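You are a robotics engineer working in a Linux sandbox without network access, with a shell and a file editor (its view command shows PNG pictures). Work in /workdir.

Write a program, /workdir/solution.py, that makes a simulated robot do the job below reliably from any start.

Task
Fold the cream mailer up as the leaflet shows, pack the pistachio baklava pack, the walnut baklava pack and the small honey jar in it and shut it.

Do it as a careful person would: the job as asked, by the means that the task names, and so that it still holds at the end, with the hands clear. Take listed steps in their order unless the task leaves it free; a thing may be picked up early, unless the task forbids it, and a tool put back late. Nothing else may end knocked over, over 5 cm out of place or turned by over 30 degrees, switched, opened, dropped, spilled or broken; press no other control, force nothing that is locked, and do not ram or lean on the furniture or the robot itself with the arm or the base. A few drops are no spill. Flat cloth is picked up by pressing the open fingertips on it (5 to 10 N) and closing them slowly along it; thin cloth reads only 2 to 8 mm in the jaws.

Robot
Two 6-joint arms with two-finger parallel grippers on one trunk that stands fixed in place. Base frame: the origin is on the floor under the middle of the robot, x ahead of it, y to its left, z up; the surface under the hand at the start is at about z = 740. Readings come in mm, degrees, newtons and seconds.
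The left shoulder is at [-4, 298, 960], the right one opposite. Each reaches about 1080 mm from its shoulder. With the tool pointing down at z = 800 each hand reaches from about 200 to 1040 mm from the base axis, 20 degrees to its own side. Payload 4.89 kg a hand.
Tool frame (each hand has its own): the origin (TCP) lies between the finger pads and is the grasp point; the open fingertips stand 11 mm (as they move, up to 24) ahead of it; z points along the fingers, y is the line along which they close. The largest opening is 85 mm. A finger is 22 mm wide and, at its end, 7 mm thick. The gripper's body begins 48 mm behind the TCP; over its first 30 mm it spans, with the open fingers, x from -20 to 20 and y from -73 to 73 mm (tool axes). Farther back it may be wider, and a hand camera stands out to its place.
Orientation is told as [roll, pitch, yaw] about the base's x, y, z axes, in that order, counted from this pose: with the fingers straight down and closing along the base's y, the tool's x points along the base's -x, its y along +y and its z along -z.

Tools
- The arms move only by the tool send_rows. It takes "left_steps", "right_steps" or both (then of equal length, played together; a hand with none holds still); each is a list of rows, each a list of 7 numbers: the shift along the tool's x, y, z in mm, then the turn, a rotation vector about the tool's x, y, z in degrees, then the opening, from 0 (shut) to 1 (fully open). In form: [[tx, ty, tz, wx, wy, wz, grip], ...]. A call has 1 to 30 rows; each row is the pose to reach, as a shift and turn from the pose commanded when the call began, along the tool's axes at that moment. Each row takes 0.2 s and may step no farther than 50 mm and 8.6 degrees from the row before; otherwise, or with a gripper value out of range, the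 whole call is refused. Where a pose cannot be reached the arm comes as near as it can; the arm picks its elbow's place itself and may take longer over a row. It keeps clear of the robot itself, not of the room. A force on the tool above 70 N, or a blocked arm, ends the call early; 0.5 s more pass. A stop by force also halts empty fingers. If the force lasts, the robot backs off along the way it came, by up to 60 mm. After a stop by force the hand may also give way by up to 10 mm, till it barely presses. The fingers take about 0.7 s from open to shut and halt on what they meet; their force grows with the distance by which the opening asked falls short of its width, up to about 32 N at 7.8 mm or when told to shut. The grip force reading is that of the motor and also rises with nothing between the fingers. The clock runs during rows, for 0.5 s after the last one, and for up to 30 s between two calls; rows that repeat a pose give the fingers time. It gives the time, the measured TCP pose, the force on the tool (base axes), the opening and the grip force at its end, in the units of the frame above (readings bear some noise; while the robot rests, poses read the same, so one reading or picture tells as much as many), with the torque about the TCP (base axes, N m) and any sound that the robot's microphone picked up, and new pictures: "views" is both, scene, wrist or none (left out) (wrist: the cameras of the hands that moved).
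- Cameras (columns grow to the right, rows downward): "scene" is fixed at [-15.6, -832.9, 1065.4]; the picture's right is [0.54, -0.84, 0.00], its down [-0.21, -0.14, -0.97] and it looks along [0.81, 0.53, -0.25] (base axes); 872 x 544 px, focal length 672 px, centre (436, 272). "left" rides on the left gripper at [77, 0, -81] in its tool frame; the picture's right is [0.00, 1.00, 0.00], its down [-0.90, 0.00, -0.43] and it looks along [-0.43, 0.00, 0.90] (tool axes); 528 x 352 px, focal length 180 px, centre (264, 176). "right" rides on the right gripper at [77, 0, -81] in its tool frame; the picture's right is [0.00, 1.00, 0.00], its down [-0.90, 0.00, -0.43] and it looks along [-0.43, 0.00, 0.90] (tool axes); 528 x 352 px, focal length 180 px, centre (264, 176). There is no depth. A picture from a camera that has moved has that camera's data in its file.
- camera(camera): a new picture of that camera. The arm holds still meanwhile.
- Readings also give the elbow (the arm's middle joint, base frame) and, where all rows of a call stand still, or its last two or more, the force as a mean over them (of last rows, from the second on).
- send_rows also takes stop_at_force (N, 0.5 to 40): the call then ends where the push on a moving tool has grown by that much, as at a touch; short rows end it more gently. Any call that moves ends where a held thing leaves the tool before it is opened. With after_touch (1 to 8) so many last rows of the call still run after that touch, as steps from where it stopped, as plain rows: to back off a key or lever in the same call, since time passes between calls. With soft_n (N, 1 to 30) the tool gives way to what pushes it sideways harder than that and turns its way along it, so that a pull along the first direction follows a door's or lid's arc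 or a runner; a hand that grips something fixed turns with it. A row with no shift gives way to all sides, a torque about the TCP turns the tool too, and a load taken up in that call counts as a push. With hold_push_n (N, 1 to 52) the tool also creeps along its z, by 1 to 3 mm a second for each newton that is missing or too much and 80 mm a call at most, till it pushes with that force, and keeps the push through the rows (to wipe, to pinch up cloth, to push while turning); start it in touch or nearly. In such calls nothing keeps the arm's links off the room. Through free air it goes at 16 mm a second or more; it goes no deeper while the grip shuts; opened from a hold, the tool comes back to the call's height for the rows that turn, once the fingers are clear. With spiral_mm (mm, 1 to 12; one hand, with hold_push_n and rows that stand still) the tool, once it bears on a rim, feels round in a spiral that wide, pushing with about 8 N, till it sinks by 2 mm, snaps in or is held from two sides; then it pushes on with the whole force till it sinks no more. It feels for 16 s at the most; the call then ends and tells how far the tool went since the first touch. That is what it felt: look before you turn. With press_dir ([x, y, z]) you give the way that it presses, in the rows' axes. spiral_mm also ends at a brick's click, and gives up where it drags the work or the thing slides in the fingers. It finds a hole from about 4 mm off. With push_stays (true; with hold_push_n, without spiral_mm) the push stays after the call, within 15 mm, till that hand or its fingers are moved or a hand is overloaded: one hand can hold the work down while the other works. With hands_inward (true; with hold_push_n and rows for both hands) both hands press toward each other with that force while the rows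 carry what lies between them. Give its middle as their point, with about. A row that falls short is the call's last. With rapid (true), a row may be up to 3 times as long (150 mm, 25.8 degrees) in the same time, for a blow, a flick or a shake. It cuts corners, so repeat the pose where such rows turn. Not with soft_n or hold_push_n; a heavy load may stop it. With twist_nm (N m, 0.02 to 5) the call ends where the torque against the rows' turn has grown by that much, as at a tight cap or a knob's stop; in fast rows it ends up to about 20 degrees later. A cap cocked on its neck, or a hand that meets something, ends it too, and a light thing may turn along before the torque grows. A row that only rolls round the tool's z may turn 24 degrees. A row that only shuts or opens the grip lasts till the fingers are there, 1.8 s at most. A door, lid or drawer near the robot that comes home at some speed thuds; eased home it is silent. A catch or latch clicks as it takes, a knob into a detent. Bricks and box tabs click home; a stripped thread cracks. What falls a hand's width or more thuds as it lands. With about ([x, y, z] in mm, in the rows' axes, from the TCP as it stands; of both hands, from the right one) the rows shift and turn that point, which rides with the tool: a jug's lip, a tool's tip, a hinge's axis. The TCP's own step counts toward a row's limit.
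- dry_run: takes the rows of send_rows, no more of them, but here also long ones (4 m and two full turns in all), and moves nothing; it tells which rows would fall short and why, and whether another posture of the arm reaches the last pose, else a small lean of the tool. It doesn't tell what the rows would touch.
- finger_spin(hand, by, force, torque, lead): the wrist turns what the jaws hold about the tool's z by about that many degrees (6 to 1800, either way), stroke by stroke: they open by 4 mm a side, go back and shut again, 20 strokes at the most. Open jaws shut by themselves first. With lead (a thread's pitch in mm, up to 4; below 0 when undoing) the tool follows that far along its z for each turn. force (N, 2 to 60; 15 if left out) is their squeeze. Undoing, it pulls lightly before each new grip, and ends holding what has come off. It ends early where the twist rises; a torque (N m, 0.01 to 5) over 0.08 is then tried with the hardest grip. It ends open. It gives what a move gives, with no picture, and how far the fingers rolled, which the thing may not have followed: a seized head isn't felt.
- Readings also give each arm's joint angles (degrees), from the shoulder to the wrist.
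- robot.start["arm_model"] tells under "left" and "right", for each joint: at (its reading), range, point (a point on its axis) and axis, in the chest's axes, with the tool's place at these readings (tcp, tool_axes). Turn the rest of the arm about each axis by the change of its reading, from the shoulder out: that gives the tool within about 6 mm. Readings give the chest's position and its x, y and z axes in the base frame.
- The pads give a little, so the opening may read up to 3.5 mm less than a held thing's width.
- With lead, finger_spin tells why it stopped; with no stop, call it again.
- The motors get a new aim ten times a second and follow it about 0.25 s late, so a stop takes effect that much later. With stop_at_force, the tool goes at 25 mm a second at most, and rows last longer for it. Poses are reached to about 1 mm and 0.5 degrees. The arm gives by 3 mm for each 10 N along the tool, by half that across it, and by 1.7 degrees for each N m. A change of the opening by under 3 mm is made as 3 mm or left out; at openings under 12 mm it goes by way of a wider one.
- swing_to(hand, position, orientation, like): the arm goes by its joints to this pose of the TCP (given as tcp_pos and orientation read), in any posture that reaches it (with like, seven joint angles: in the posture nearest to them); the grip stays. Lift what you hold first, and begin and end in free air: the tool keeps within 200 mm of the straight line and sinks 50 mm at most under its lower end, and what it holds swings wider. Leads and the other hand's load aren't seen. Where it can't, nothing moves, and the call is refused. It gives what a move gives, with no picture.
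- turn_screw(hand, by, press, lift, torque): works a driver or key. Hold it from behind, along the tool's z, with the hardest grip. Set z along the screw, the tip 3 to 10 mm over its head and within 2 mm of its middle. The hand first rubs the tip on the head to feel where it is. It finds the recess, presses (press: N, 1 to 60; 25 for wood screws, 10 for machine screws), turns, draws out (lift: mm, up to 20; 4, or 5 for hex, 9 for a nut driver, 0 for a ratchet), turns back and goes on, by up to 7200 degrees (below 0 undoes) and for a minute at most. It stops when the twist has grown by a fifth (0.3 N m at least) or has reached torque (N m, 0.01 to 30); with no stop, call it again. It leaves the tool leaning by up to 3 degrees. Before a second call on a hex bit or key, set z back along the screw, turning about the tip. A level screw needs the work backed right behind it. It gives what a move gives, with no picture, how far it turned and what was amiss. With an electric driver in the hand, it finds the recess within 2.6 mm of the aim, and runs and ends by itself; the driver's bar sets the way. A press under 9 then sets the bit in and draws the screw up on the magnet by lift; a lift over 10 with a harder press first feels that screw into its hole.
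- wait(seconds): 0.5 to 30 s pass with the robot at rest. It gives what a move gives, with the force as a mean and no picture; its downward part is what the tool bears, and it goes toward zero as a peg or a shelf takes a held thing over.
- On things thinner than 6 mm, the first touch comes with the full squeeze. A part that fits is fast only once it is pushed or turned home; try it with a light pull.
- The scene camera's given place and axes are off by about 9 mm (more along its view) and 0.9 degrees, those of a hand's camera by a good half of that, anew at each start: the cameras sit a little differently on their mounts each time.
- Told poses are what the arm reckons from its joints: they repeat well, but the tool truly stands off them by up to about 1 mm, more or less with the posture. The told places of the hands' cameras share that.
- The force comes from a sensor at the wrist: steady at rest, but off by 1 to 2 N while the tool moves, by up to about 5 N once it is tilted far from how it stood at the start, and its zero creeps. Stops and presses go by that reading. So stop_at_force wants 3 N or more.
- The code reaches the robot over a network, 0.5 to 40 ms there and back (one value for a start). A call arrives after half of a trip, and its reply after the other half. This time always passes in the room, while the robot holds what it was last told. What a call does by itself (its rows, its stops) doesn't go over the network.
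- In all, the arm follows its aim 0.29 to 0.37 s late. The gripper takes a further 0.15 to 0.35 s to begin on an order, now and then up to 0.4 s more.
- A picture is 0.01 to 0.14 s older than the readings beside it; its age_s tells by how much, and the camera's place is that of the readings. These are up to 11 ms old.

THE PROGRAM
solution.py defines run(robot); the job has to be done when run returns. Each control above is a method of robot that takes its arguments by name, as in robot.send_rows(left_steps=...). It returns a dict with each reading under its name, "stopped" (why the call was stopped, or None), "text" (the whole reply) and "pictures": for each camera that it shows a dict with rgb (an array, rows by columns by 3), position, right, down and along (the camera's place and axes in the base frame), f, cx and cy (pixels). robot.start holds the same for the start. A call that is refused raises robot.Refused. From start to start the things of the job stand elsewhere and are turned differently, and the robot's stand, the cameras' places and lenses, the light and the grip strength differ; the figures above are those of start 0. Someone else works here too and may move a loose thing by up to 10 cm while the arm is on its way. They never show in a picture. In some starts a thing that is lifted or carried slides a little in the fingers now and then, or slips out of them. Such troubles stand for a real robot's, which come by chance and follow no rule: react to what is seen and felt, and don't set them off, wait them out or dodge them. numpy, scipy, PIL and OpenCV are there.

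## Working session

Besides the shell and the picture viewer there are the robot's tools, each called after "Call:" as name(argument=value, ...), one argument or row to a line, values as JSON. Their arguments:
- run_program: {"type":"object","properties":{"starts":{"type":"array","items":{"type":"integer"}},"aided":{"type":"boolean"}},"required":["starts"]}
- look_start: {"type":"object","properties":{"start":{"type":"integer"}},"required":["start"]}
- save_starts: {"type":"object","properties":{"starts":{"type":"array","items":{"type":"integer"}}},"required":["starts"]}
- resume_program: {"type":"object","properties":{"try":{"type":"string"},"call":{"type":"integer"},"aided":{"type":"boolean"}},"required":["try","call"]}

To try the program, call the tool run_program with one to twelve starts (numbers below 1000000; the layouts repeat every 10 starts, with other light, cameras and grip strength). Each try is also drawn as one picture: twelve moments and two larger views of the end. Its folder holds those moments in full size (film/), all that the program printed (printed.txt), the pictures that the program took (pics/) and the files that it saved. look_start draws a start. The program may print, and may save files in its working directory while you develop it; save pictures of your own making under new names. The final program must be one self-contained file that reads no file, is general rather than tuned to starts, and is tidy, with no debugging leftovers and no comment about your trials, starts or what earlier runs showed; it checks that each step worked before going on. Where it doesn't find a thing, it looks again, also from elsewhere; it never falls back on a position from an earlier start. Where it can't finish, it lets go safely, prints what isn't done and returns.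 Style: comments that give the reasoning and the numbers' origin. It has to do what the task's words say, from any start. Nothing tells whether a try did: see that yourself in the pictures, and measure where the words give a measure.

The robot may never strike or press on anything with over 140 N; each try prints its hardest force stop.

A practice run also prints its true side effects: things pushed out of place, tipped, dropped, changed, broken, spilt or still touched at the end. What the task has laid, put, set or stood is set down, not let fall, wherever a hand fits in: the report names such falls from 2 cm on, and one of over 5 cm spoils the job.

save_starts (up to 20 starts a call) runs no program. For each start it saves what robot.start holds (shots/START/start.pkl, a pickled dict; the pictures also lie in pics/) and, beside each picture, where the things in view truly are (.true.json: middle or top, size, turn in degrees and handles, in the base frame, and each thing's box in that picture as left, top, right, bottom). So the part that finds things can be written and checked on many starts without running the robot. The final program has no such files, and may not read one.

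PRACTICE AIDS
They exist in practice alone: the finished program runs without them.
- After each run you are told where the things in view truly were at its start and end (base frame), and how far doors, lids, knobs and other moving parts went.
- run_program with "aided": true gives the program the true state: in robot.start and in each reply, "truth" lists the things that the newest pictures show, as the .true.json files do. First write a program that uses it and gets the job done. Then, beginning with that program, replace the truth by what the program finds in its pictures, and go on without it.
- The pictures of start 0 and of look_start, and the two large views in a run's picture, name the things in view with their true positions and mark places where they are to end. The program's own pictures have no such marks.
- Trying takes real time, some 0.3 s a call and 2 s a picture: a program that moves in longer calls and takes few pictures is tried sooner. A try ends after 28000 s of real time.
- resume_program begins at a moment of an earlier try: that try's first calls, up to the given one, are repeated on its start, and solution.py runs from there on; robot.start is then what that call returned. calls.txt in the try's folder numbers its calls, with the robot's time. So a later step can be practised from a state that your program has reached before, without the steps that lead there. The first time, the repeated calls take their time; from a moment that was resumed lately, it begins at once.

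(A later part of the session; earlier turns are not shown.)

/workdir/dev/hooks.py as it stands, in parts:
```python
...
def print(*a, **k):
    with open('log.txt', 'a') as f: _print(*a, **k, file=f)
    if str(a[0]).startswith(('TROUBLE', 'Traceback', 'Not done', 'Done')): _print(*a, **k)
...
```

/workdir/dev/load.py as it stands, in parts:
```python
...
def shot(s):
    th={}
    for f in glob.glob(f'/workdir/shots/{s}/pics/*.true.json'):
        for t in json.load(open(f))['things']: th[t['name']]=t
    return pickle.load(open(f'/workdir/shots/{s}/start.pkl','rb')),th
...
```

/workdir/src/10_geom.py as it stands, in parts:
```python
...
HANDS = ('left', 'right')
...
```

Call:
run_program(
  starts=[20,21,22,24,25,26,27,29],
  aided=true,
)

```text
start 20: the program ran to its end; ended at 695 s after 327 calls; force stops 0; side effects: none; picture: runs/049_start20/film.png
truly, at the start (base frame, mm): cream mailer middle [703.0, -388.0, 741.0], turned -131.0 degrees; pistachio baklava pack middle [865.0, -105.0, 754.0], turned -60.0 degrees; cream mailer inside top [706.0, -390.0, 743.0], turned -131.0 degrees; walnut baklava pack middle [1039.0, -184.0, 754.0], turned -22.0 degrees; small honey jar middle [434.0, -520.0, 756.0], turned 113.0 degrees; cream mailer right inner wall middle [579.0, -533.0, 741.0], turned to 0.0 degrees (shut 90.0, open 0.0); cream mailer right wall top middle [600.0, -508.0, 741.0], turned to 0.0 degrees (shut 90.0, open 0.0); cream mailer right outer wall middle [623.0, -482.0, 741.0], turned to -0.0 degrees (shut 90.0, open 0.0); cream mailer right back ear middle [693.0, -531.0, 741.0], turned to 0.0 degrees (shut 90.0, open 0.0); cream mailer right front ear middle [563.0, -419.0, 741.0], turned to -0.0 degrees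 (shut 90.0, open 0.0); cream mailer right lid wing middle [767.0, -580.0, 741.0], turned to 0.0 degrees (shut 90.0, open 0.0); cream mailer back wall middle [769.0, -445.0, 741.0], turned to -0.0 degrees (shut 90.0, open 0.0); cream mailer front wall middle [638.0, -331.0, 741.0], turned to 0.0 degrees (shut 90.0, open 0.0); cream mailer lid middle [834.0, -500.0, 741.0], turned to -0.0 degrees (shut 90.0, open 0.0); cream mailer left front ear middle [713.0, -245.0, 741.0], turned to -0.0 degrees (shut 90.0, open 0.0); cream mailer tuck flap middle [896.0, -554.0, 741.0], turned to -0.0 degrees (shut 90.0, open 0.0)
truly, at the end (base frame, mm): cream mailer middle [706.0, -320.0, 741.0], turned -106.0 degrees; pistachio baklava pack middle [719.0, -273.0, 757.0], turned -14.0 degrees; cream mailer inside top [710.0, -321.0, 743.0], turned -106.0 degrees; small honey jar middle [697.0, -367.0, 759.0], turned -134.0 degrees; cream mailer lid middle [707.0, -320.0, 800.0], turned to 91.5 degrees (shut 90.0, open 0.0); cream mailer front wall middle [651.0, -305.0, 772.0], turned to 89.5 degrees (shut 90.0, open 0.0); cream mailer tuck flap middle [654.0, -305.0, 771.0], turned to 88.1 degrees (shut 90.0, open 0.0); cream mailer left wall top middle [730.0, -233.0, 802.0], turned to 93.1 degrees (shut 90.0, open 0.0); cream mailer left lid wing middle [729.0, -241.0, 778.0], turned to 89.0 degrees (shut 90.0, open 0.0); cream mailer left inner wall middle [729.0, -237.0, 772.0], turned to 86.3 degrees (shut 90.0, open 0.0); cream mailer left outer wall middle [731.0, -230.0, 772.0], turned to 89.6 degrees (shut 90.0, open 0.0); cream mailer right wall top middle [682.0, -407.0, 802.0], turned to 90.9 degrees (shut 90.0, open 0.0); cream mailer back wall middle [760.0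, -335.0, 772.0], turned to 90.9 degrees (shut 90.0, open 0.0); cream mailer right lid wing middle [685.0, -400.0, 778.0], turned to 89.0 degrees (shut 90.0, open 0.0); cream mailer right inner wall middle [683.0, -403.0, 772.0], turned to 88.4 degrees (shut 90.0, open 0.0); cream mailer right outer wall middle [681.0, -410.0, 772.0], turned to 89.5 degrees (shut 90.0, open 0.0)
truly, parts that move: cream mailer right inner wall turns from 90 (shut) to 0 (open) degrees: 0 at the start, 0 to 110.3 on the way, 88.4 at the end; cream mailer right wall top turns from 90 (shut) to 0 (open) degrees: 0 at the start, -0.1 to 98.3 on the way, 90.9 at the end; cream mailer right outer wall turns from 90 (shut) to 0 (open) degrees: -0 at the start, -0 to 90.4 on the way, 89.5 at the end; cream mailer right back ear turns from 90 (shut) to 0 (open) degrees: 0 at the start, -28 to 159.1 on the way, 89.5 at the end; cream mailer right front ear turns from 90 (shut) to 0 (open) degrees: -0 at the start, -48.9 to 163.4 on the way, 89.5 at the end; cream mailer right lid wing turns from 90 (shut) to 0 (open) degrees: 0 at the start, 0 to 92.8 on the way, 89 at the end; cream mailer back wall turns from 90 (shut) to 0 (open) degrees: -0 at the start, -1.5 to 147.1 on the way, 90.9 at the end; cream mailer front wall turns from 90 (shut) to 0 (open) degrees: 0 at the start, 0 to 152.1 on the way, 89.5 at the end

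start 21: the program ran to its end; ended at 754 s after 348 calls; force stops 0; side effects: none; picture: runs/049_start21/film.png
truly, at the start (base frame, mm): cream mailer middle [747.0, -359.0, 741.0], turned -119.0 degrees; pistachio baklava pack middle [940.0, -162.0, 754.0], turned 164.0 degrees; cream mailer inside top [750.0, -361.0, 743.0], turned -119.0 degrees; walnut baklava pack middle [988.0, -287.0, 754.0], turned -177.0 degrees; small honey jar middle [407.0, -549.0, 756.0], turned 0.0 degrees; cream mailer right front ear middle [616.0, -418.0, 741.0], turned to -0.0 degrees (shut 90.0, open 0.0); cream mailer right inner wall middle [654.0, -526.0, 741.0], turned to 0.0 degrees (shut 90.0, open 0.0); cream mailer right wall top middle [670.0, -497.0, 741.0], turned to 0.0 degrees (shut 90.0, open 0.0); cream mailer right outer wall middle [687.0, -468.0, 741.0], turned to -0.0 degrees (shut 90.0, open 0.0); cream mailer front wall middle [671.0, -317.0, 741.0], turned to 0.0 degrees (shut 90.0, open 0.0); cream mailer right back ear middle [766.0, -501.0, 741.0], turned to 0.0 degrees (shut 90.0, open 0.0); cream mailer left front ear middle [728.0, -217.0, 741.0], turned to -0.0 degrees (shut 90.0, open 0.0)
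truly, at the end (base frame, mm): cream mailer middle [706.0, -326.0, 741.0], turned -104.0 degrees; pistachio baklava pack middle [626.0, -651.0, 754.0], turned 159.0 degrees; cream mailer inside top [709.0, -327.0, 743.0], turned -104.0 degrees; walnut baklava pack middle [708.0, -326.0, 757.0], turned 167.0 degrees; small honey jar middle [695.0, -372.0, 759.0], turned 106.0 degrees; cream mailer lid middle [706.0, -326.0, 800.0], turned to 91.5 degrees (shut 90.0, open 0.0); cream mailer front wall middle [651.0, -312.0, 772.0], turned to 89.5 degrees (shut 90.0, open 0.0); cream mailer left wall top middle [728.0, -238.0, 802.0], turned to 93.1 degrees (shut 90.0, open 0.0); cream mailer tuck flap middle [653.0, -312.0, 771.0], turned to 88.1 degrees (shut 90.0, open 0.0); cream mailer left lid wing middle [727.0, -246.0, 778.0], turned to 89.0 degrees (shut 90.0, open 0.0); cream mailer left inner wall middle [727.0, -242.0, 772.0], turned to 86.2 degrees (shut 90.0, open 0.0); cream mailer left outer wall middle [729.0, -235.0, 772.0], turned to 89.6 degrees (shut 90.0, open 0.0); cream mailer right wall top middle [683.0, -413.0, 802.0], turned to 91.3 degrees (shut 90.0, open 0.0); cream mailer back wall middle [760.0, -340.0, 772.0], turned to 90.9 degrees (shut 90.0, open 0.0); cream mailer right lid wing middle [686.0, -406.0, 778.0], turned to 89.0 degrees (shut 90.0, open 0.0); cream mailer right inner wall middle [684.0, -409.0, 772.0], turned to 88.0 degrees (shut 90.0, open 0.0)
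truly, parts that move: cream mailer right front ear turns from 90 (shut) to 0 (open) degrees: -0 at the start, -54.8 to 163 on the way, 89.5 at the end; cream mailer right inner wall turns from 90 (shut) to 0 (open) degrees: 0 at the start, -0.1 to 109.9 on the way, 88 at the end; cream mailer right wall top turns from 90 (shut) to 0 (open) degrees: 0 at the start, 0 to 97.9 on the way, 91.3 at the end; cream mailer right outer wall turns from 90 (shut) to 0 (open) degrees: -0 at the start, -0 to 90.4 on the way, 89.5 at the end; cream mailer front wall turns from 90 (shut) to 0 (open) degrees: 0 at the start, 0 to 153.7 on the way, 89.5 at the end; cream mailer right back ear turns from 90 (shut) to 0 (open) degrees: 0 at the start, -27.9 to 159.8 on the way, 89.5 at the end; cream mailer left front ear turns from 90 (shut) to 0 (open) degrees: -0 at the start, -54.8 to 162.2 on the way, 89.5 at the end; cream mailer back wall turns from 90 (shut) to 0 (open) degrees: -0 at the start, -1.5 to 146.4 on the way, 90.9 at the end

start 22: the program ran to its end; ended at 6 s after 2 calls; force stops 1, the hardest at 73 N; side effects: none; picture: runs/049_start22/film.png
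truly, at the start (base frame, mm): cream mailer middle [796.0, 337.0, 741.0], turned -107.0 degrees; pistachio baklava pack middle [742.0, 548.0, 754.0], turned -100.0 degrees; cream mailer inside top [799.0, 336.0, 743.0], turned -107.0 degrees; walnut baklava pack middle [858.0, 596.0, 754.0], turned 177.0 degrees; small honey jar middle [963.0, -67.0, 756.0], turned 180.0 degrees; cream mailer front wall middle [713.0, 363.0, 741.0], turned to 0.0 degrees (shut 90.0, open 0.0); cream mailer right front ear middle [680.0, 253.0, 741.0], turned to -0.0 degrees (shut 90.0, open 0.0); cream mailer right inner wall middle [738.0, 155.0, 741.0], turned to 0.0 degrees (shut 90.0, open 0.0); cream mailer right wall top middle [748.0, 186.0, 741.0], turned to 0.0 degrees (shut 90.0, open 0.0); cream mailer left front ear middle [748.0, 472.0, 741.0], turned to -0.0 degrees (shut 90.0, open 0.0); cream mailer right outer wall middle [759.0, 219.0, 741.0], turned to -0.0 degrees (shut 90.0, open 0.0)
truly, at the end (base frame, mm): cream mailer middle [796.0, 337.0, 741.0], turned -107.0 degrees; pistachio baklava pack middle [742.0, 548.0, 754.0], turned -100.0 degrees; cream mailer inside top [799.0, 336.0, 743.0], turned -107.0 degrees; walnut baklava pack middle [858.0, 596.0, 754.0], turned 177.0 degrees; small honey jar middle [963.0, -67.0, 756.0], turned 180.0 degrees; cream mailer right inner wall middle [738.0, 155.0, 741.0], turned to 0.0 degrees (shut 90.0, open 0.0); cream mailer right wall top middle [748.0, 186.0, 741.0], turned to 0.0 degrees (shut 90.0, open 0.0); cream mailer right front ear middle [680.0, 253.0, 741.0], turned to -0.0 degrees (shut 90.0, open 0.0); cream mailer right outer wall middle [759.0, 219.0, 741.0], turned to -0.0 degrees (shut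 90.0, open 0.0); cream mailer right back ear middle [843.0, 202.0, 741.0], turned to 0.0 degrees (shut 90.0, open 0.0); cream mailer front wall middle [713.0, 363.0, 741.0], turned to 0.0 degrees (shut 90.0, open 0.0)
truly, parts that move: cream mailer front wall turns from 90 (shut) to 0 (open) degrees: 0 at the start, 0 to 0 on the way, 0 at the end; cream mailer right front ear turns from 90 (shut) to 0 (open) degrees: -0 at the start, -0 to -0 on the way, -0 at the end; cream mailer right inner wall turns from 90 (shut) to 0 (open) degrees: 0 at the start, 0 to 0 on the way, 0 at the end; cream mailer right wall top turns from 90 (shut) to 0 (open) degrees: 0 at the start, 0 to 0 on the way, 0 at the end; cream mailer left front ear turns from 90 (shut) to 0 (open) degrees: -0 at the start, -0 to -0 on the way, -0 at the end; cream mailer right outer wall turns from 90 (shut) to 0 (open) degrees: -0 at the start, -0 to -0 on the way, -0 at the end; cream mailer right back ear turns from 90 (shut) to 0 (open) degrees: 0 at the start, 0 to 0 on the way, 0 at the end
TROUBLE j.survey() the left hand does not get where it should

start 24: the program ran to its end; ended at 596 s after 278 calls; force stops 2, the hardest at 70 N; side effects: none; picture: runs/049_start24/film.png
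truly, at the start (base frame, mm): cream mailer middle [747.0, -294.0, 741.0], turned -159.0 degrees; pistachio baklava pack middle [946.0, -121.0, 754.0], turned 64.0 degrees; cream mailer inside top [748.0, -298.0, 743.0], turned -159.0 degrees; walnut baklava pack middle [1064.0, -195.0, 754.0], turned 4.0 degrees; small honey jar middle [574.0, -590.0, 756.0], turned 45.0 degrees; cream mailer front wall middle [716.0, -213.0, 741.0], turned to 0.0 degrees (shut 90.0, open 0.0); cream mailer right inner wall middle [568.0, -363.0, 741.0], turned to 0.0 degrees (shut 90.0, open 0.0); cream mailer right front ear middle [609.0, -255.0, 741.0], turned to -0.0 degrees (shut 90.0, open 0.0); cream mailer right back ear middle [670.0, -415.0, 741.0], turned to 0.0 degrees (shut 90.0, open 0.0); cream mailer right lid wing middle [711.0, -493.0, 741.0], turned to 0.0 degrees (shut 90.0, open 0.0); cream mailer right wall top middle [599.0, -351.0, 741.0], turned to 0.0 degrees (shut 90.0, open 0.0); cream mailer left front ear middle [823.0, -173.0, 741.0], turned to -0.0 degrees (shut 90.0, open 0.0); cream mailer right outer wall middle [631.0, -339.0, 741.0], turned to -0.0 degrees (shut 90.0, open 0.0); cream mailer lid middle [808.0, -455.0, 741.0], turned to -0.0 degrees (shut 90.0, open 0.0); cream mailer back wall middle [778.0, -376.0, 741.0], turned to -0.0 degrees (shut 90.0, open 0.0)
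truly, at the end (base frame, mm): cream mailer middle [722.0, -281.0, 741.0], turned -109.0 degrees; pistachio baklava pack middle [733.0, -243.0, 757.0], turned -18.0 degrees; cream mailer inside top [725.0, -282.0, 743.0], turned -109.0 degrees; walnut baklava pack middle [462.0, -620.0, 754.0], turned -26.0 degrees; small honey jar middle [575.0, -675.0, 756.0], turned 18.0 degrees; cream mailer front wall middle [663.0, -261.0, 771.0], turned to 79.1 degrees (shut 90.0, open 0.0); cream mailer right front ear middle [655.0, -358.0, 775.0], turned to 80.0 degrees (shut 90.0, open 0.0); cream mailer right inner wall middle [675.0, -417.0, 792.0], turned to 60.0 degrees (shut 90.0, open 0.0); cream mailer right lid wing middle [760.0, -404.0, 856.0], turned to 8.3 degrees (shut 90.0, open 0.0); cream mailer tuck flap middle [816.0, -313.0, 934.0], turned to -0.0 degrees (shut 90.0, open 0.0); cream mailer lid middle [797.0, -307.0, 855.0], turned to -5.7 degrees (shut 90.0, open 0.0); cream mailer right back ear middle [726.0, -379.0, 774.0], turned to 87.7 degrees (shut 90.0, open 0.0); cream mailer left front ear middle [716.0, -181.0, 775.0], turned to 83.7 degrees (shut 90.0, open 0.0); cream mailer right outer wall middle [682.0, -397.0, 750.0], turned to 16.7 degrees (shut 90.0, open 0.0); cream mailer right wall top middle [671.0, -426.0, 762.0], turned to 37.3 degrees (shut 90.0, open 0.0); cream mailer left inner wall middle [760.0, -169.0, 809.0], turned to 61.1 degrees (shut 90.0, open 0.0)
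truly, parts that move: cream mailer front wall turns from 90 (shut) to 0 (open) degrees: 0 at the start, 0 to 136.7 on the way, 79.1 at the end; cream mailer right inner wall turns from 90 (shut) to 0 (open) degrees: 0 at the start, -0.3 to 112.3 on the way, 60 at the end; cream mailer right front ear turns from 90 (shut) to 0 (open) degrees: -0 at the start, -7.1 to 159 on the way, 80 at the end; cream mailer right back ear turns from 90 (shut) to 0 (open) degrees: 0 at the start, -27 to 157.8 on the way, 87.7 at the end; cream mailer right lid wing turns from 90 (shut) to 0 (open) degrees: 0 at the start, 0 to 22 on the way, 8.3 at the end; cream mailer right wall top turns from 90 (shut) to 0 (open) degrees: 0 at the start, 0 to 70.5 on the way, 37.3 at the end; cream mailer left front ear turns from 90 (shut) to 0 (open) degrees: -0 at the start, -7.1 to 159.1 on the way, 83.7 at the end; cream mailer right outer wall turns from 90 (shut) to 0 (open) degrees: -0 at the start, -0 to 90.4 on the way, 16.7 at the end
TROUBLE j.pack(PISTACHIO) the mailer is lost from sight

start 25: the program ran to its end; ended at 26 s after 16 calls; force stops 0; side effects: none; picture: runs/049_start25/film.png
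truly, at the start (base frame, mm): cream mailer middle [705.0, -354.0, 741.0], turned -163.0 degrees; pistachio baklava pack middle [904.0, -58.0, 754.0], turned 48.0 degrees; cream mailer inside top [706.0, -357.0, 743.0], turned -163.0 degrees; walnut baklava pack middle [941.0, -171.0, 754.0], turned 137.0 degrees; small honey jar middle [526.0, -590.0, 756.0], turned -117.0 degrees; cream mailer right inner wall middle [522.0, -411.0, 741.0], turned to 0.0 degrees (shut 90.0, open 0.0); cream mailer right wall top middle [554.0, -401.0, 741.0], turned to 0.0 degrees (shut 90.0, open 0.0); cream mailer right outer wall middle [586.0, -391.0, 741.0], turned to -0.0 degrees (shut 90.0, open 0.0); cream mailer right front ear middle [569.0, -306.0, 741.0], turned to -0.0 degrees (shut 90.0, open 0.0); cream mailer right back ear middle [621.0, -470.0, 741.0], turned to 0.0 degrees (shut 90.0, open 0.0); cream mailer right lid wing middle [657.0, -550.0, 741.0], turned to 0.0 degrees (shut 90.0, open 0.0); cream mailer front wall middle [679.0, -271.0, 741.0], turned to 0.0 degrees (shut 90.0, open 0.0); cream mailer back wall middle [731.0, -437.0, 741.0], turned to -0.0 degrees (shut 90.0, open 0.0); cream mailer lid middle [756.0, -518.0, 741.0], turned to -0.0 degrees (shut 90.0, open 0.0)
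truly, at the end (base frame, mm): cream mailer middle [705.0, -354.0, 741.0], turned -163.0 degrees; pistachio baklava pack middle [904.0, -58.0, 754.0], turned 48.0 degrees; cream mailer inside top [706.0, -357.0, 743.0], turned -163.0 degrees; walnut baklava pack middle [941.0, -171.0, 754.0], turned 137.0 degrees; small honey jar middle [526.0, -590.0, 756.0], turned -117.0 degrees; cream mailer back wall middle [731.0, -437.0, 741.0], turned to -0.0 degrees (shut 90.0, open 0.0); cream mailer lid middle [756.0, -518.0, 741.0], turned to -0.0 degrees (shut 90.0, open 0.0); cream mailer left back ear middle [840.0, -401.0, 741.0], turned to 0.0 degrees (shut 90.0, open 0.0); cream mailer left lid wing middle [856.0, -487.0, 741.0], turned to 0.0 degrees (shut 90.0, open 0.0); cream mailer right back ear middle [621.0, -470.0, 741.0], turned to 0.0 degrees (shut 90.0, open 0.0); cream mailer left outer wall middle [823.0, -316.0, 741.0], turned to -0.0 degrees (shut 90.0, open 0.0); cream mailer right lid wing middle [657.0, -550.0, 741.0], turned to 0.0 degrees (shut 90.0, open 0.0); cream mailer left wall top middle [855.0, -306.0, 741.0], turned to 0.0 degrees (shut 90.0, open 0.0); cream mailer right outer wall middle [586.0, -391.0, 741.0], turned to -0.0 degrees (shut 90.0, open 0.0); cream mailer tuck flap middle [781.0, -596.0, 741.0], turned to -0.0 degrees (shut 90.0, open 0.0); cream mailer front wall middle [679.0, -271.0, 741.0], turned to 0.0 degrees (shut 90.0, open 0.0)
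truly, parts that move: cream mailer right inner wall turns from 90 (shut) to 0 (open) degrees: 0 at the start, 0 to 0 on the way, 0 at the end; cream mailer right wall top turns from 90 (shut) to 0 (open) degrees: 0 at the start, 0 to 0 on the way, 0 at the end; cream mailer right outer wall turns from 90 (shut) to 0 (open) degrees: -0 at the start, -0 to -0 on the way, -0 at the end; cream mailer right front ear turns from 90 (shut) to 0 (open) degrees: -0 at the start, -0 to -0 on the way, -0 at the end; cream mailer right back ear turns from 90 (shut) to 0 (open) degrees: 0 at the start, 0 to 0 on the way, 0 at the end; cream mailer right lid wing turns from 90 (shut) to 0 (open) degrees: 0 at the start, 0 to 0 on the way, 0 at the end; cream mailer front wall turns from 90 (shut) to 0 (open) degrees: 0 at the start, 0 to 0 on the way, 0 at the end; cream mailer back wall turns from 90 (shut) to 0 (open) degrees: -0 at the start, -0 to -0 on the way, -0 at the end
TROUBLE j.survey() the flat mailer is lost from sight

start 26: the program ran to its end; ended at 634 s after 276 calls; force stops 0; side effects: none; picture: runs/049_start26/film.png
truly, at the start (base frame, mm): cream mailer middle [781.0, 328.0, 741.0], turned -118.0 degrees; pistachio baklava pack middle [862.0, 684.0, 754.0], turned 170.0 degrees; cream mailer inside top [785.0, 326.0, 743.0], turned -118.0 degrees; walnut baklava pack middle [806.0, 579.0, 754.0], turned 102.0 degrees; small honey jar middle [786.0, -65.0, 756.0], turned 94.0 degrees; cream mailer right inner wall middle [691.0, 159.0, 741.0], turned to 0.0 degrees (shut 90.0, open 0.0); cream mailer right wall top middle [707.0, 189.0, 741.0], turned to 0.0 degrees (shut 90.0, open 0.0); cream mailer front wall middle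 [705.0, 369.0, 742.0], turned to 0.0 degrees (shut 90.0, open 0.0); cream mailer right outer wall middle [723.0, 219.0, 741.0], turned to -0.0 degrees (shut 90.0, open 0.0); cream mailer right front ear middle [651.0, 267.0, 741.0], turned to -0.0 degrees (shut 90.0, open 0.0); cream mailer left front ear middle [760.0, 470.0, 742.0], turned to -0.0 degrees (shut 90.0, open 0.0); cream mailer right back ear middle [802.0, 186.0, 741.0], turned to 0.0 degrees (shut 90.0, open 0.0)
truly, at the end (base frame, mm): cream mailer middle [746.0, 156.0, 741.0], turned -91.0 degrees; cream mailer lid middle [746.0, 156.0, 800.0], turned to 91.5 degrees (shut 90.0, open 0.0); cream mailer front wall middle [689.0, 157.0, 772.0], turned to 89.5 degrees (shut 90.0, open 0.0); cream mailer tuck flap middle [692.0, 157.0, 771.0], turned to 88.1 degrees (shut 90.0, open 0.0); cream mailer right wall top middle [744.0, 65.0, 802.0], turned to 93.0 degrees (shut 90.0, open 0.0); cream mailer right lid wing middle [745.0, 73.0, 778.0], turned to 89.0 degrees (shut 90.0, open 0.0); cream mailer right inner wall middle [744.0, 69.0, 772.0], turned to 86.3 degrees (shut 90.0, open 0.0); cream mailer right outer wall middle [744.0, 62.0, 772.0], turned to 89.6 degrees (shut 90.0, open 0.0); cream mailer left wall top middle [748.0, 246.0, 802.0], turned to 91.2 degrees (shut 90.0, open 0.0); cream mailer back wall middle [802.0, 154.0, 772.0], turned to 90.9 degrees (shut 90.0, open 0.0); cream mailer left lid wing middle [748.0, 238.0, 778.0], turned to 89.0 degrees (shut 90.0, open 0.0); cream mailer left inner wall middle [748.0, 242.0, 772.0], turned to 88.2 degrees (shut 90.0, open 0.0); cream mailer left outer wall middle [748.0, 249.0, 772.0], turned to 89.5 degrees (shut 90.0, open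 0.0)
truly, parts that move: cream mailer right inner wall turns from 90 (shut) to 0 (open) degrees: 0 at the start, -0.1 to 111.4 on the way, 86.3 at the end; cream mailer right wall top turns from 90 (shut) to 0 (open) degrees: 0 at the start, -0.1 to 98.8 on the way, 93 at the end; cream mailer front wall turns from 90 (shut) to 0 (open) degrees: 0 at the start, 0 to 153.6 on the way, 89.5 at the end; cream mailer right outer wall turns from 90 (shut) to 0 (open) degrees: -0 at the start, -0 to 90.4 on the way, 89.6 at the end; cream mailer right front ear turns from 90 (shut) to 0 (open) degrees: -0 at the start, -54.2 to 164.1 on the way, 89.5 at the end; cream mailer left front ear turns from 90 (shut) to 0 (open) degrees: -0 at the start, -54.2 to 161.5 on the way, 89.5 at the end; cream mailer right back ear turns from 90 (shut) to 0 (open) degrees: 0 at the start, -25.8 to 157.4 on the way, 89.5 at the end; cream mailer back wall turns from 90 (shut) to 0 (open) degrees: 0 at the start, -1.1 to 145.7 on the way, 90.9 at the end

start 27: the program ran to its end; ended at 41 s after 25 calls; force stops 0; side effects: none; picture: runs/049_start27/film.png
truly, at the start (base frame, mm): cream mailer middle [787.0, 249.0, 741.0], turned -83.0 degrees; pistachio baklava pack middle [735.0, 582.0, 754.0], turned -75.0 degrees; cream mailer inside top [791.0, 250.0, 743.0], turned -83.0 degrees; walnut baklava pack middle [901.0, 619.0, 754.0], turned -10.0 degrees; small honey jar middle [741.0, -57.0, 756.0], turned -45.0 degrees; cream mailer right front ear middle [717.0, 124.0, 741.0], turned to -0.0 degrees (shut 90.0, open 0.0); cream mailer right inner wall middle [811.0, 60.0, 741.0], turned to 0.0 degrees (shut 90.0, open 0.0); cream mailer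 right wall top middle [807.0, 93.0, 741.0], turned to 0.0 degrees (shut 90.0, open 0.0); cream mailer right outer wall middle [803.0, 126.0, 741.0], turned to -0.0 degrees (shut 90.0, open 0.0); cream mailer left inner wall middle [763.0, 439.0, 741.0], turned to 0.0 degrees (shut 90.0, open 0.0); cream mailer front wall middle [701.0, 238.0, 741.0], turned to 0.0 degrees (shut 90.0, open 0.0); cream mailer left front ear middle [688.0, 352.0, 741.0], turned to -0.0 degrees (shut 90.0, open 0.0); cream mailer left wall top middle [767.0, 406.0, 741.0], turned to 0.0 degrees (shut 90.0, open 0.0); cream mailer left outer wall middle [772.0, 372.0, 741.0], turned to -0.0 degrees (shut 90.0, open 0.0); cream mailer right back ear middle [887.0, 146.0, 741.0], turned to 0.0 degrees (shut 90.0, open 0.0)
truly, at the end (base frame, mm): cream mailer middle [787.0, 249.0, 741.0], turned -83.0 degrees; pistachio baklava pack middle [735.0, 582.0, 754.0], turned -75.0 degrees; cream mailer inside top [791.0, 250.0, 743.0], turned -83.0 degrees; walnut baklava pack middle [901.0, 619.0, 754.0], turned -10.0 degrees; small honey jar middle [741.0, -57.0, 756.0], turned -45.0 degrees; cream mailer right front ear middle [717.0, 124.0, 741.0], turned to -0.0 degrees (shut 90.0, open 0.0); cream mailer right outer wall middle [803.0, 126.0, 741.0], turned to -0.0 degrees (shut 90.0, open 0.0); cream mailer front wall middle [701.0, 238.0, 741.0], turned to 0.0 degrees (shut 90.0, open 0.0); cream mailer right wall top middle [807.0, 93.0, 741.0], turned to 0.0 degrees (shut 90.0, open 0.0); cream mailer right inner wall middle [811.0, 60.0, 741.0], turned to 0.0 degrees (shut 90.0, open 0.0); cream mailer right back ear middle [887.0, 146.0, 741.0], turned to 0.0 degrees (shut 90.0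, open 0.0); cream mailer back wall middle [874.0, 260.0, 741.0], turned to -0.0 degrees (shut 90.0, open 0.0); cream mailer left front ear middle [688.0, 352.0, 741.0], turned to -0.0 degrees (shut 90.0, open 0.0); cream mailer left outer wall middle [772.0, 372.0, 741.0], turned to -0.0 degrees (shut 90.0, open 0.0); cream mailer right lid wing middle [972.0, 167.0, 741.0], turned to 0.0 degrees (shut 90.0, open 0.0); cream mailer left back ear middle [858.0, 374.0, 741.0], turned to 0.0 degrees (shut 90.0, open 0.0)
truly, parts that move: cream mailer right front ear turns from 90 (shut) to 0 (open) degrees: -0 at the start, -0 to -0 on the way, -0 at the end; cream mailer right inner wall turns from 90 (shut) to 0 (open) degrees: 0 at the start, 0 to 0 on the way, 0 at the end; cream mailer right wall top turns from 90 (shut) to 0 (open) degrees: 0 at the start, 0 to 0 on the way, 0 at the end; cream mailer right outer wall turns from 90 (shut) to 0 (open) degrees: -0 at the start, -0 to -0 on the way, -0 at the end; cream mailer left inner wall turns from 90 (shut) to 0 (open) degrees: 0 at the start, 0 to 0 on the way, 0 at the end; cream mailer front wall turns from 90 (shut) to 0 (open) degrees: 0 at the start, 0 to 0 on the way, 0 at the end; cream mailer left front ear turns from 90 (shut) to 0 (open) degrees: -0 at the start, -0 to -0 on the way, -0 at the end; cream mailer left wall top turns from 90 (shut) to 0 (open) degrees: 0 at the start, 0 to 0 on the way, 0 at the end
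TROUBLE j.survey() the flat mailer is lost from sight

start 29: the program ran to its end; ended at 455 s after 204 calls; force stops 0; side effects: gift pistachio is still touched; picture: runs/049_start29/film.png
truly, at the start (base frame, mm): cream mailer middle [746.0, 281.0, 741.0], turned -82.0 degrees; pistachio baklava pack middle [931.0, 489.0, 754.0], turned 4.0 degrees; cream mailer inside top [750.0, 281.0, 743.0], turned -82.0 degrees; walnut baklava pack middle [735.0, 563.0, 754.0], turned 151.0 degrees; small honey jar middle [735.0, 10.0, 756.0], turned -177.0 degrees; cream mailer right front ear middle [677.0, 155.0, 741.0], turned to -0.0 degrees (shut 90.0, open 0.0); cream mailer right inner wall middle [772.0, 92.0, 741.0], turned to 0.0 degrees (shut 90.0, open 0.0); cream mailer right wall top middle [767.0, 125.0, 741.0], turned to 0.0 degrees (shut 90.0, open 0.0); cream mailer right outer wall middle [763.0, 158.0, 741.0], turned to -0.0 degrees (shut 90.0, open 0.0); cream mailer front wall middle [660.0, 269.0, 741.0], turned to 0.0 degrees (shut 90.0, open 0.0); cream mailer left front ear middle [645.0, 383.0, 741.0], turned to -0.0 degrees (shut 90.0, open 0.0); cream mailer right back ear middle [846.0, 179.0, 741.0], turned to 0.0 degrees (shut 90.0, open 0.0); cream mailer left wall top middle [724.0, 437.0, 741.0], turned to 0.0 degrees (shut 90.0, open 0.0); cream mailer left inner wall middle [719.0, 470.0, 741.0], turned to 0.0 degrees (shut 90.0, open 0.0); cream mailer left outer wall middle [728.0, 404.0, 741.0], turned to -0.0 degrees (shut 90.0, open 0.0); cream mailer back wall middle [832.0, 293.0, 741.0], turned to -0.0 degrees (shut 90.0, open 0.0)
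truly, at the end (base frame, mm): cream mailer middle [689.0, 250.0, 741.0], turned -90.0 degrees; pistachio baklava pack middle [931.0, 489.0, 799.0], turned 5.0 degrees; walnut baklava pack middle [735.0, 563.0, 754.0], turned 151.0 degrees; small honey jar middle [735.0, 10.0, 756.0], turned -177.0 degrees; cream mailer left lid wing middle [744.0, 354.0, 858.0], turned to 8.5 degrees (shut 90.0, open 0.0); cream mailer left back ear middle [721.0, 340.0, 771.0], turned to 89.5 degrees (shut 90.0, open 0.0); cream mailer left wall top middle [689.0, 340.0, 802.0], turned to 92.9 degrees (shut 90.0, open 0.0); cream mailer left outer wall middle [689.0, 343.0, 772.0], turned to 89.6 degrees (shut 90.0, open 0.0); cream mailer left inner wall middle [689.0, 336.0, 772.0], turned to 86.4 degrees (shut 90.0, open 0.0); cream mailer lid middle [748.0, 250.0, 857.0], turned to -0.6 degrees (shut 90.0, open 0.0); cream mailer back wall middle [746.0, 250.0, 772.0], turned to 89.4 degrees (shut 90.0, open 0.0); cream mailer tuck flap middle [749.0, 250.0, 939.0], turned to -0.0 degrees (shut 90.0, open 0.0); leaflet middle [1172.0, 266.0, 873.0], turned -93.0 degrees; cream mailer front wall middle [633.0, 250.0, 772.0], turned to 90.3 degrees (shut 90.0, open 0.0); cream mailer right lid wing middle [748.0, 146.0, 858.0], turned to 0.0 degrees (shut 90.0, open 0.0); cream mailer right wall top middle [690.0, 160.0, 802.0], turned to 92.8 degrees (shut 90.0, open 0.0)
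truly, parts that move: cream mailer right front ear turns from 90 (shut) to 0 (open) degrees: -0 at the start, -46.8 to 164.1 on the way, 89.5 at the end; cream mailer right inner wall turns from 90 (shut) to 0 (open) degrees: 0 at the start, 0 to 110.5 on the way, 86.5 at the end; cream mailer right wall top turns from 90 (shut) to 0 (open) degrees: 0 at the start, -0.1 to 98.8 on the way, 92.8 at the end; cream mailer right outer wall turns from 90 (shut) to 0 (open) degrees: -0 at the start, -0 to 90.4 on the way, 89.6 at the end; cream mailer front wall turns from 90 (shut) to 0 (open) degrees: 0 at the start, 0 to 151.6 on the way, 90.3 at the end; cream mailer left front ear turns from 90 (shut) to 0 (open) degrees: -0 at the start, -46.8 to 163.3 on the way, 89.5 at the end; cream mailer right back ear turns from 90 (shut) to 0 (open) degrees: 0 at the start, -17.5 to 156.5 on the way, 89.5 at the end; cream mailer left wall top turns from 90 (shut) to 0 (open) degrees: 0 at the start, 0 to 94.5 on the way, 92.9 at the end
TROUBLE j.pack(PISTACHIO) the left hand finds no free way
```

```bash
cd /workdir; for s in 22 25 27; do echo "== $s"; cat runs/049_start$s/log.txt | cut -c1-260; head -30 runs/049_start$s/calls.txt | cut -c1-120 | tr '\n' ';'; echo; done; echo == 21; grep -v "^see\|^edge" runs/049_start21/log.txt | cut -c1-200
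```

```text
== 22
   ! stopped in row 11 (right hand): the force on the tool passed its limit at 73 N (the readings are from after the stop) (hand on the other arm); the commanded pose is now the measured one
TROUBLE j.survey() the left hand does not get where it should
1 4.5 s send_rows;2 5.8 s send_rows;
== 25
TROUBLE j.survey() the flat mailer is lost from sight
1 3.5 s send_rows;2 6.2 s send_rows;3 6.2 s camera;4 8.9 s send_rows;5 8.9 s camera;6 11.8 s send_rows;7 11.8 s camera;8 15.9 s send_rows;9 19.0 s send_rows;10 19.0 s camera;11 21.5 s send_rows;12 21.5 s camera;13 23.9 s send_rows;14 23.9 s camera;15 26.3 s send_rows;16 26.3 s camera;
== 27
TROUBLE j.survey() the flat mailer is lost from sight
1 3.9 s send_rows;2 7.6 s send_rows;3 7.7 s camera;4 10.1 s send_rows;5 10.1 s camera;6 12.6 s send_rows;7 12.6 s camera;8 15.0 s send_rows;9 15.0 s camera;10 20.7 s send_rows;11 20.7 s camera;12 23.2 s send_rows;13 23.2 s camera;14 25.7 s send_rows;15 25.7 s camera;16 28.2 s send_rows;17 28.2 s camera;18 33.6 s send_rows;19 33.7 s camera;20 36.1 s send_rows;21 36.1 s camera;22 38.6 s send_rows;23 38.6 s camera;24 41.1 s send_rows;25 41.1 s camera;
== 21
place (array([ 627.2, -283.3, -134.8]), 1) (23.974055838880304, np.float64(14.55353917317546))
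place (array([ 700.6, -328.1, -104.8]), 1) (27.229228228913485, 40)
ready? pistachio baklava pack -8.232882715974316
  to [ 628.4 -651.   -22.1] [260. 260.   0.]
  pick pistachio baklava pack right 28.311006867272116 [ 0.2 -0.  -1. ]
  seen (array([ 941.8, -162.9,  164.2]), np.float64(0.9526212333069893)) [ 0.1  0.2 -0.1]
  gap 44.0 20.9
   ! stopped in row 7 (right hand): the force on the tool changed by as much as was asked; the commanded pose now lies on the row's line, as far along as the tool got
  down [ 0.  -0.4  1. ] [0.2 0.1 1.2]
ready? pistachio baklava pack 69.73656690452319
ready? walnut baklava pack -11.524592210933966
  to [ 486.9 -623.2  -25.5] [340. 140.   0.]
  pick walnut baklava pack right 50.28967598095125 [ 0.5  0.  -0.9]
  seen (array([ 989.2, -287.6,    3.7]), np.float64(0.9629671067352875)) [ 0.4 -0.9  0. ]
  gap 44.0 21.1
   ! stopped in row 5 (right hand): the held thing left the tool; the commanded pose is now the measured one
  down [-0.  -0.3 -3.4] [-0.3 -0.2  1. ]
ready? walnut baklava pack -1
  to [ 486.9 -623.2  -25.5] [340. 140.   0.]
  pick walnut baklava pack right 43.67517427059513 [ 0.5  0.1 -0.9]
  seen (array([ 966.6, -298.1,    3. ]), np.float64(0.9335566593508143)) [ 5.6 -1.5 -6.4]
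  gap 44.4 21.0
   ! stopped in row 7 (right hand): the force on the tool changed by as much as was asked; the commanded pose now lies on the row's line, as far along as the tool got
  down [ 1.2 -0.2  0.5] [ 0.8 -0.5  1.8]
ready? walnut baklava pack 50.374656610389295
ready? small honey jar 68.34097208211068
   ! stopped in row 3 (right hand): the held thing left the tool; the commanded pose is now the measured one
   ! stopped in row 3 (right hand): the held thing left the tool; the commanded pose is now the measured one
held L -3.5 0.3 27.0 R 3.4 -0.1 1.4 | [-1. -3.  0.] 12 back=17 lid=6 wR=23
  peak L -4.2 -3.0 28.1 R 7.6 5.0 18.0 | [ 1. -6. -3.]  beR=-28 back=146 beL=-28 lid=-18 wR=9
   ! stopped in row 3 (right hand): the held thing left the tool; the commanded pose is now the measured one
  peak L -0.6 -5.9 10.3 R 1.9 1.8 29.0 | [1. 2. 0.]  feR=-55 front=154 feL=-55
pinched 9.2 L 0.1 0.1 32.4 R 0.8 -0.2 7.5 | [-2. -1.  0.]  feR=90 oR=90 tR=70 iR=110
   ! heard: click, click
click, click
pinched 9.2 L -0.5 -3.3 5.3 R 1.5 -1.6 31.6 | [-1.  0.  1.]  feL=90 oL=90 tL=72 iL=108
   ! heard: click, click
click, click
  pick pistachio baklava pack right 69.73656690452319 [ 0.  0. -1.]
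  seen (array([ 628. , -652.3,  158.3]), np.float64(0.9604350535775316)) [0.2 0.1 0. ]
  gap 44.0 20.8
   ! stopped in row 5 (right hand): the held thing left the tool; the commanded pose is now the measured one
  down [-0.9 -0.8 -2.9] [0.3 0.4 0. ]
  pick walnut baklava pack right 50.374656610389295 [ 0.4 -0.2 -0.9]
  seen (array([ 488.5, -624.7,  156. ]), np.float64(0.9615410445255311)) [ 1.6 -1.   0. ]
  gap 44.0 20.7
   ! stopped in row 7 (right hand): the force on the tool changed by as much as was asked; the commanded pose now lies on the row's line, as far along as the tool got
  down [ 1.5 -0.1  0.5] [ 0.4 -0.4  1.2]
  pick small honey jar right 68.33106394651602 [ 0.  0. -1.]
  seen (array([ 406.7, -549.8,    0. ]), np.float64(0.5843481900171603)) [-0.7  0.8  0. ]
  gap 35.9 0.0
  pick small honey jar right 31.240524866895367 [ 0.  0. -1.]
  seen (array([ 456.5, -605.9,    0. ]), np.float64(0.5509077422136565)) [ 1.5 -1.   0. ]
  gap 41.4 17.4
   ! stopped in row 7 (right hand): the force on the tool changed by as much as was asked; the commanded pose now lies on the row's line, as far along as the tool got
  down [ 0.3 -0.3  0.8] [0.2 0.3 0.4]
gripped 3.3 3.3 L 4.1 -0.5 1.6 R -3.7 0.0 1.3 | [-1. -1.  0.] 2 back=91 lid=10 wR=25 wL=24
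wings L -2.4 1.1 8.5 R 4.1 -0.4 2.6 | [ 1. -2.  0.] 1 lid=50 wR=94 wL=92
lowered L -0.5 -0.2 1.1 R 1.0 -1.5 7.2 | [-1. -4.  0.]  lid=88 wR=89 wL=89
bend L -3.7 -9.6 15.3 R 3.1 3.5 7.5 | [ 0.  2. -1.]  lid=86 tuck=55
bent L -0.4 0.5 1.0 R 0.2 -0.1 -0.8 | [ 0.  2. -1.]  lid=69 tuck=24
toggle L -0.8 -2.6 0.1 R 1.3 3.0 0.7 | [ 0.  2. -1.]  lid=45 wR=88 wL=88 tuck=119
toggled L -0.7 0.2 0.1 R 0.7 -0.2 -0.1 | [ 0.  1. -1.]  tuck=63
tucked L -1.2 -3.2 3.2 R 0.8 2.6 -0.6 | [ 0.  2. -1.]  back=90 lid=70 tuck=110
```

View /workdir/runs/049_start22/film.png

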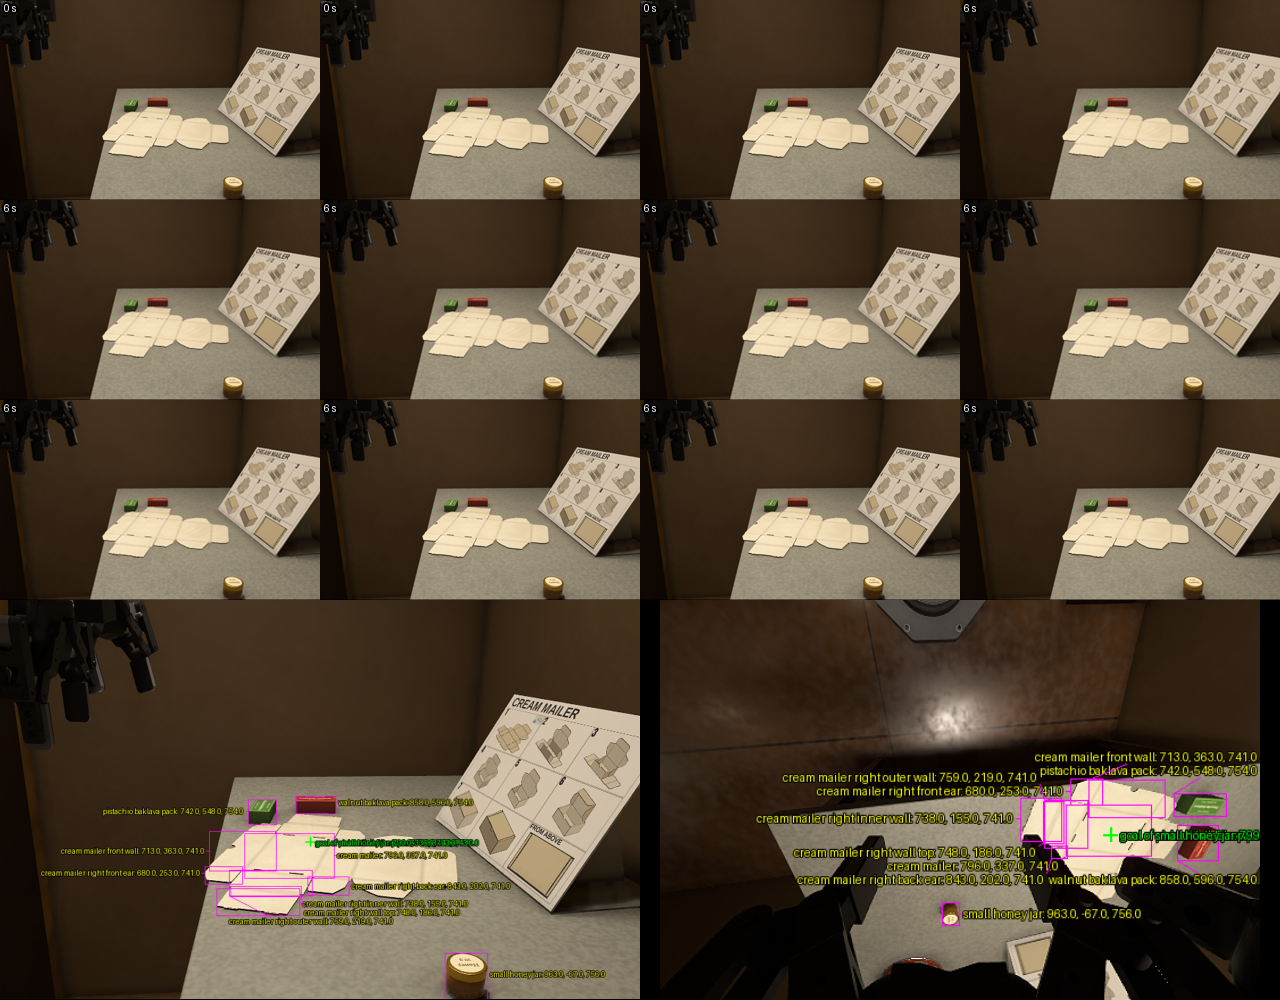

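Call:
save_starts(
  starts=[22,25,27,32,42,52,62,36,37,39,46,47,49],
)

```text
shots/22: start.pkl, pics/000_scene.true.json, pics/000_right.true.json, pics/000_left.true.json
shots/25: start.pkl, pics/000_scene.true.json, pics/000_right.true.json, pics/000_left.true.json
shots/27: start.pkl, pics/000_scene.true.json, pics/000_right.true.json, pics/000_left.true.json
shots/32: start.pkl, pics/000_scene.true.json, pics/000_right.true.json, pics/000_left.true.json
shots/42: start.pkl, pics/000_scene.true.json, pics/000_right.true.json, pics/000_left.true.json
shots/52: start.pkl, pics/000_scene.true.json, pics/000_right.true.json, pics/000_left.true.json
shots/62: start.pkl, pics/000_scene.true.json, pics/000_right.true.json, pics/000_left.true.json
shots/36: start.pkl, pics/000_scene.true.json, pics/000_right.true.json, pics/000_left.true.json
shots/37: start.pkl, pics/000_scene.true.json, pics/000_right.true.json, pics/000_left.true.json
shots/39: start.pkl, pics/000_scene.true.json, pics/000_right.true.json, pics/000_left.true.json
shots/46: start.pkl, pics/000_scene.true.json, pics/000_right.true.json, pics/000_left.true.json
shots/47: start.pkl, pics/000_scene.true.json, pics/000_right.true.json, pics/000_left.true.json
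shots/49: start.pkl, pics/000_scene.true.json, pics/000_right.true.json, pics/000_left.true.json
```

```bash
cd /workdir && python3 - <<'E'
exec(open('/workdir/dev/load.py').read())
import os
for s in sorted(map(int,os.listdir('shots')),key=lambda s:(s%10,s)):
    st,th=shot(s); print(s,*[(np.round(st[h+'_tcp_pos']).astype(int).tolist(),np.round(st[h+'_orientation']).astype(int).tolist()) for h in HANDS], np.round(st['chest position']).astype(int).tolist() if 'chest position' in st else '')
E
python3 - <<'E'
from PIL import Image
import glob
f=[x for s in (25,27) for x in sorted(glob.glob(f'/workdir/runs/049_start{s}/pics/*.png')) if '000_' not in x]
f=f[:1]+f[3:7]+f[7:8]+f[-6:]
W=Image.new('RGB',(400*3,267*4))
for i,x in enumerate(f): W.paste(Image.open(x).resize((400,267)),(i%3*400,i//3*267))
W.save('/tmp/c.png'); print([x[-24:] for x in f])
E
```

```text
0 ([560, 7, 1036], [0, 0, 0]) ([417, -505, 1033], [0, 0, 0]) [0, 0, 960]
10 ([561, -10, 1049], [0, 0, 0]) ([426, -442, 1000], [0, 0, 0]) [0, 0, 960]
1 ([603, -47, 991], [0, 0, 0]) ([424, -435, 1052], [0, 0, 0]) [0, 0, 960]
11 ([560, 8, 1059], [0, 0, 0]) ([408, -472, 1061], [0, 0, 0]) [0, 0, 960]
2 ([503, 608, 998], [0, 0, 0]) ([560, -12, 984], [0, 0, 0]) [0, 0, 960]
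12 ([457, 433, 1043], [0, 0, 0]) ([560, -31, 1070], [0, 0, 0]) [0, 0, 960]
22 ([446, 393, 1010], [0, 0, 0]) ([560, -31, 1031], [0, 0, 0]) [0, 0, 960]
32 ([424, 424, 1064], [0, 0, 0]) ([559, -39, 1066], [0, 0, 0]) [0, 0, 960]
42 ([472, 447, 1019], [0, 0, 0]) ([561, -8, 1033], [0, 0, 0]) [0, 0, 960]
52 ([551, 553, 1001], [0, 0, 0]) ([560, -17, 1068], [0, 0, 0]) [0, 0, 960]
62 ([415, 447, 1073], [0, 0, 0]) ([559, 44, 1022], [0, 0, 0]) [0, 0, 960]
3 ([559, 35, 1040], [0, 0, 0]) ([490, -513, 1013], [0, 0, 0]) [0, 0, 960]
13 ([561, -3, 1033], [0, 0, 0]) ([392, -485, 982], [0, 0, 0]) [0, 0, 960]
4 ([560, 28, 1062], [0, 0, 0]) ([523, -460, 1004], [0, 0, 0]) [0, 0, 960]
14 ([560, -13, 1012], [0, 0, 0]) ([619, -513, 1020], [0, 0, 0]) [0, 0, 960]
5 ([558, -54, 1053], [0, 0, 0]) ([455, -495, 973], [0, 0, 0]) [0, 0, 960]
15 ([560, -16, 1041], [0, 0, 0]) ([463, -439, 1034], [0, 0, 0]) [0, 0, 960]
25 ([473, -31, 1012], [0, 0, 0]) ([430, -426, 1005], [0, 0, 0]) [0, 0, 960]
6 ([538, 502, 985], [0, 0, 0]) ([559, 40, 1061], [0, 0, 0]) [0, 0, 960]
16 ([408, 502, 1053], [0, 0, 0]) ([472, 36, 1000], [0, 0, 0]) [0, 0, 960]
36 ([475, 632, 992], [0, 0, 0]) ([561, 0, 990], [0, 0, 0]) [0, 0, 960]
46 ([438, 476, 1055], [0, 0, 0]) ([560, 23, 1064], [0, 0, 0]) [0, 0, 960]
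7 ([401, 470, 1018], [0, 0, 0]) ([559, -44, 1071], [0, 0, 0]) [0, 0, 960]
17 ([449, 438, 1040], [0, 0, 0]) ([560, 16, 1012], [0, 0, 0]) [0, 0, 960]
27 ([593, 539, 1068], [0, 0, 0]) ([608, -28, 1003], [0, 0, 0]) [0, 0, 960]
37 ([541, 539, 1019], [0, 0, 0]) ([559, 36, 1050], [0, 0, 0]) [0, 0, 960]
47 ([408, 466, 1006], [0, 0, 0]) ([560, 5, 1081], [0, 0, 0]) [0, 0, 960]
8 ([561, -17, 1076], [0, 0, 0]) ([468, -413, 1078], [0, 0, 0]) [0, 0, 960]
18 ([560, -21, 1079], [0, 0, 0]) ([426, -525, 983], [0, 0, 0]) [0, 0, 960]
9 ([403, 466, 1005], [0, 0, 0]) ([559, -45, 1028], [0, 0, 0]) [0, 0, 960]
19 ([556, 584, 979], [0, 0, 0]) ([560, -24, 1033], [0, 0, 0]) [0, 0, 960]
39 ([567, 491, 1080], [0, 0, 0]) ([560, -22, 992], [0, 0, 0]) [0, 0, 960]
49 ([453, 544, 973], [0, 0, 0]) ([559, 39, 1061], [0, 0, 0]) [0, 0, 960]
['tart25/pics/004_left.png', 'art25/pics/013_right.png', 'art25/pics/015_right.png', 'art25/pics/017_right.png', 'art25/pics/020_right.png', 'art27/pics/004_right.png', 'art27/pics/019_right.png', 'art27/pics/021_right.png', 'art27/pics/024_right.png', 'art27/pics/026_right.png', 'art27/pics/028_right.png', 'art27/pics/031_right.png']
```

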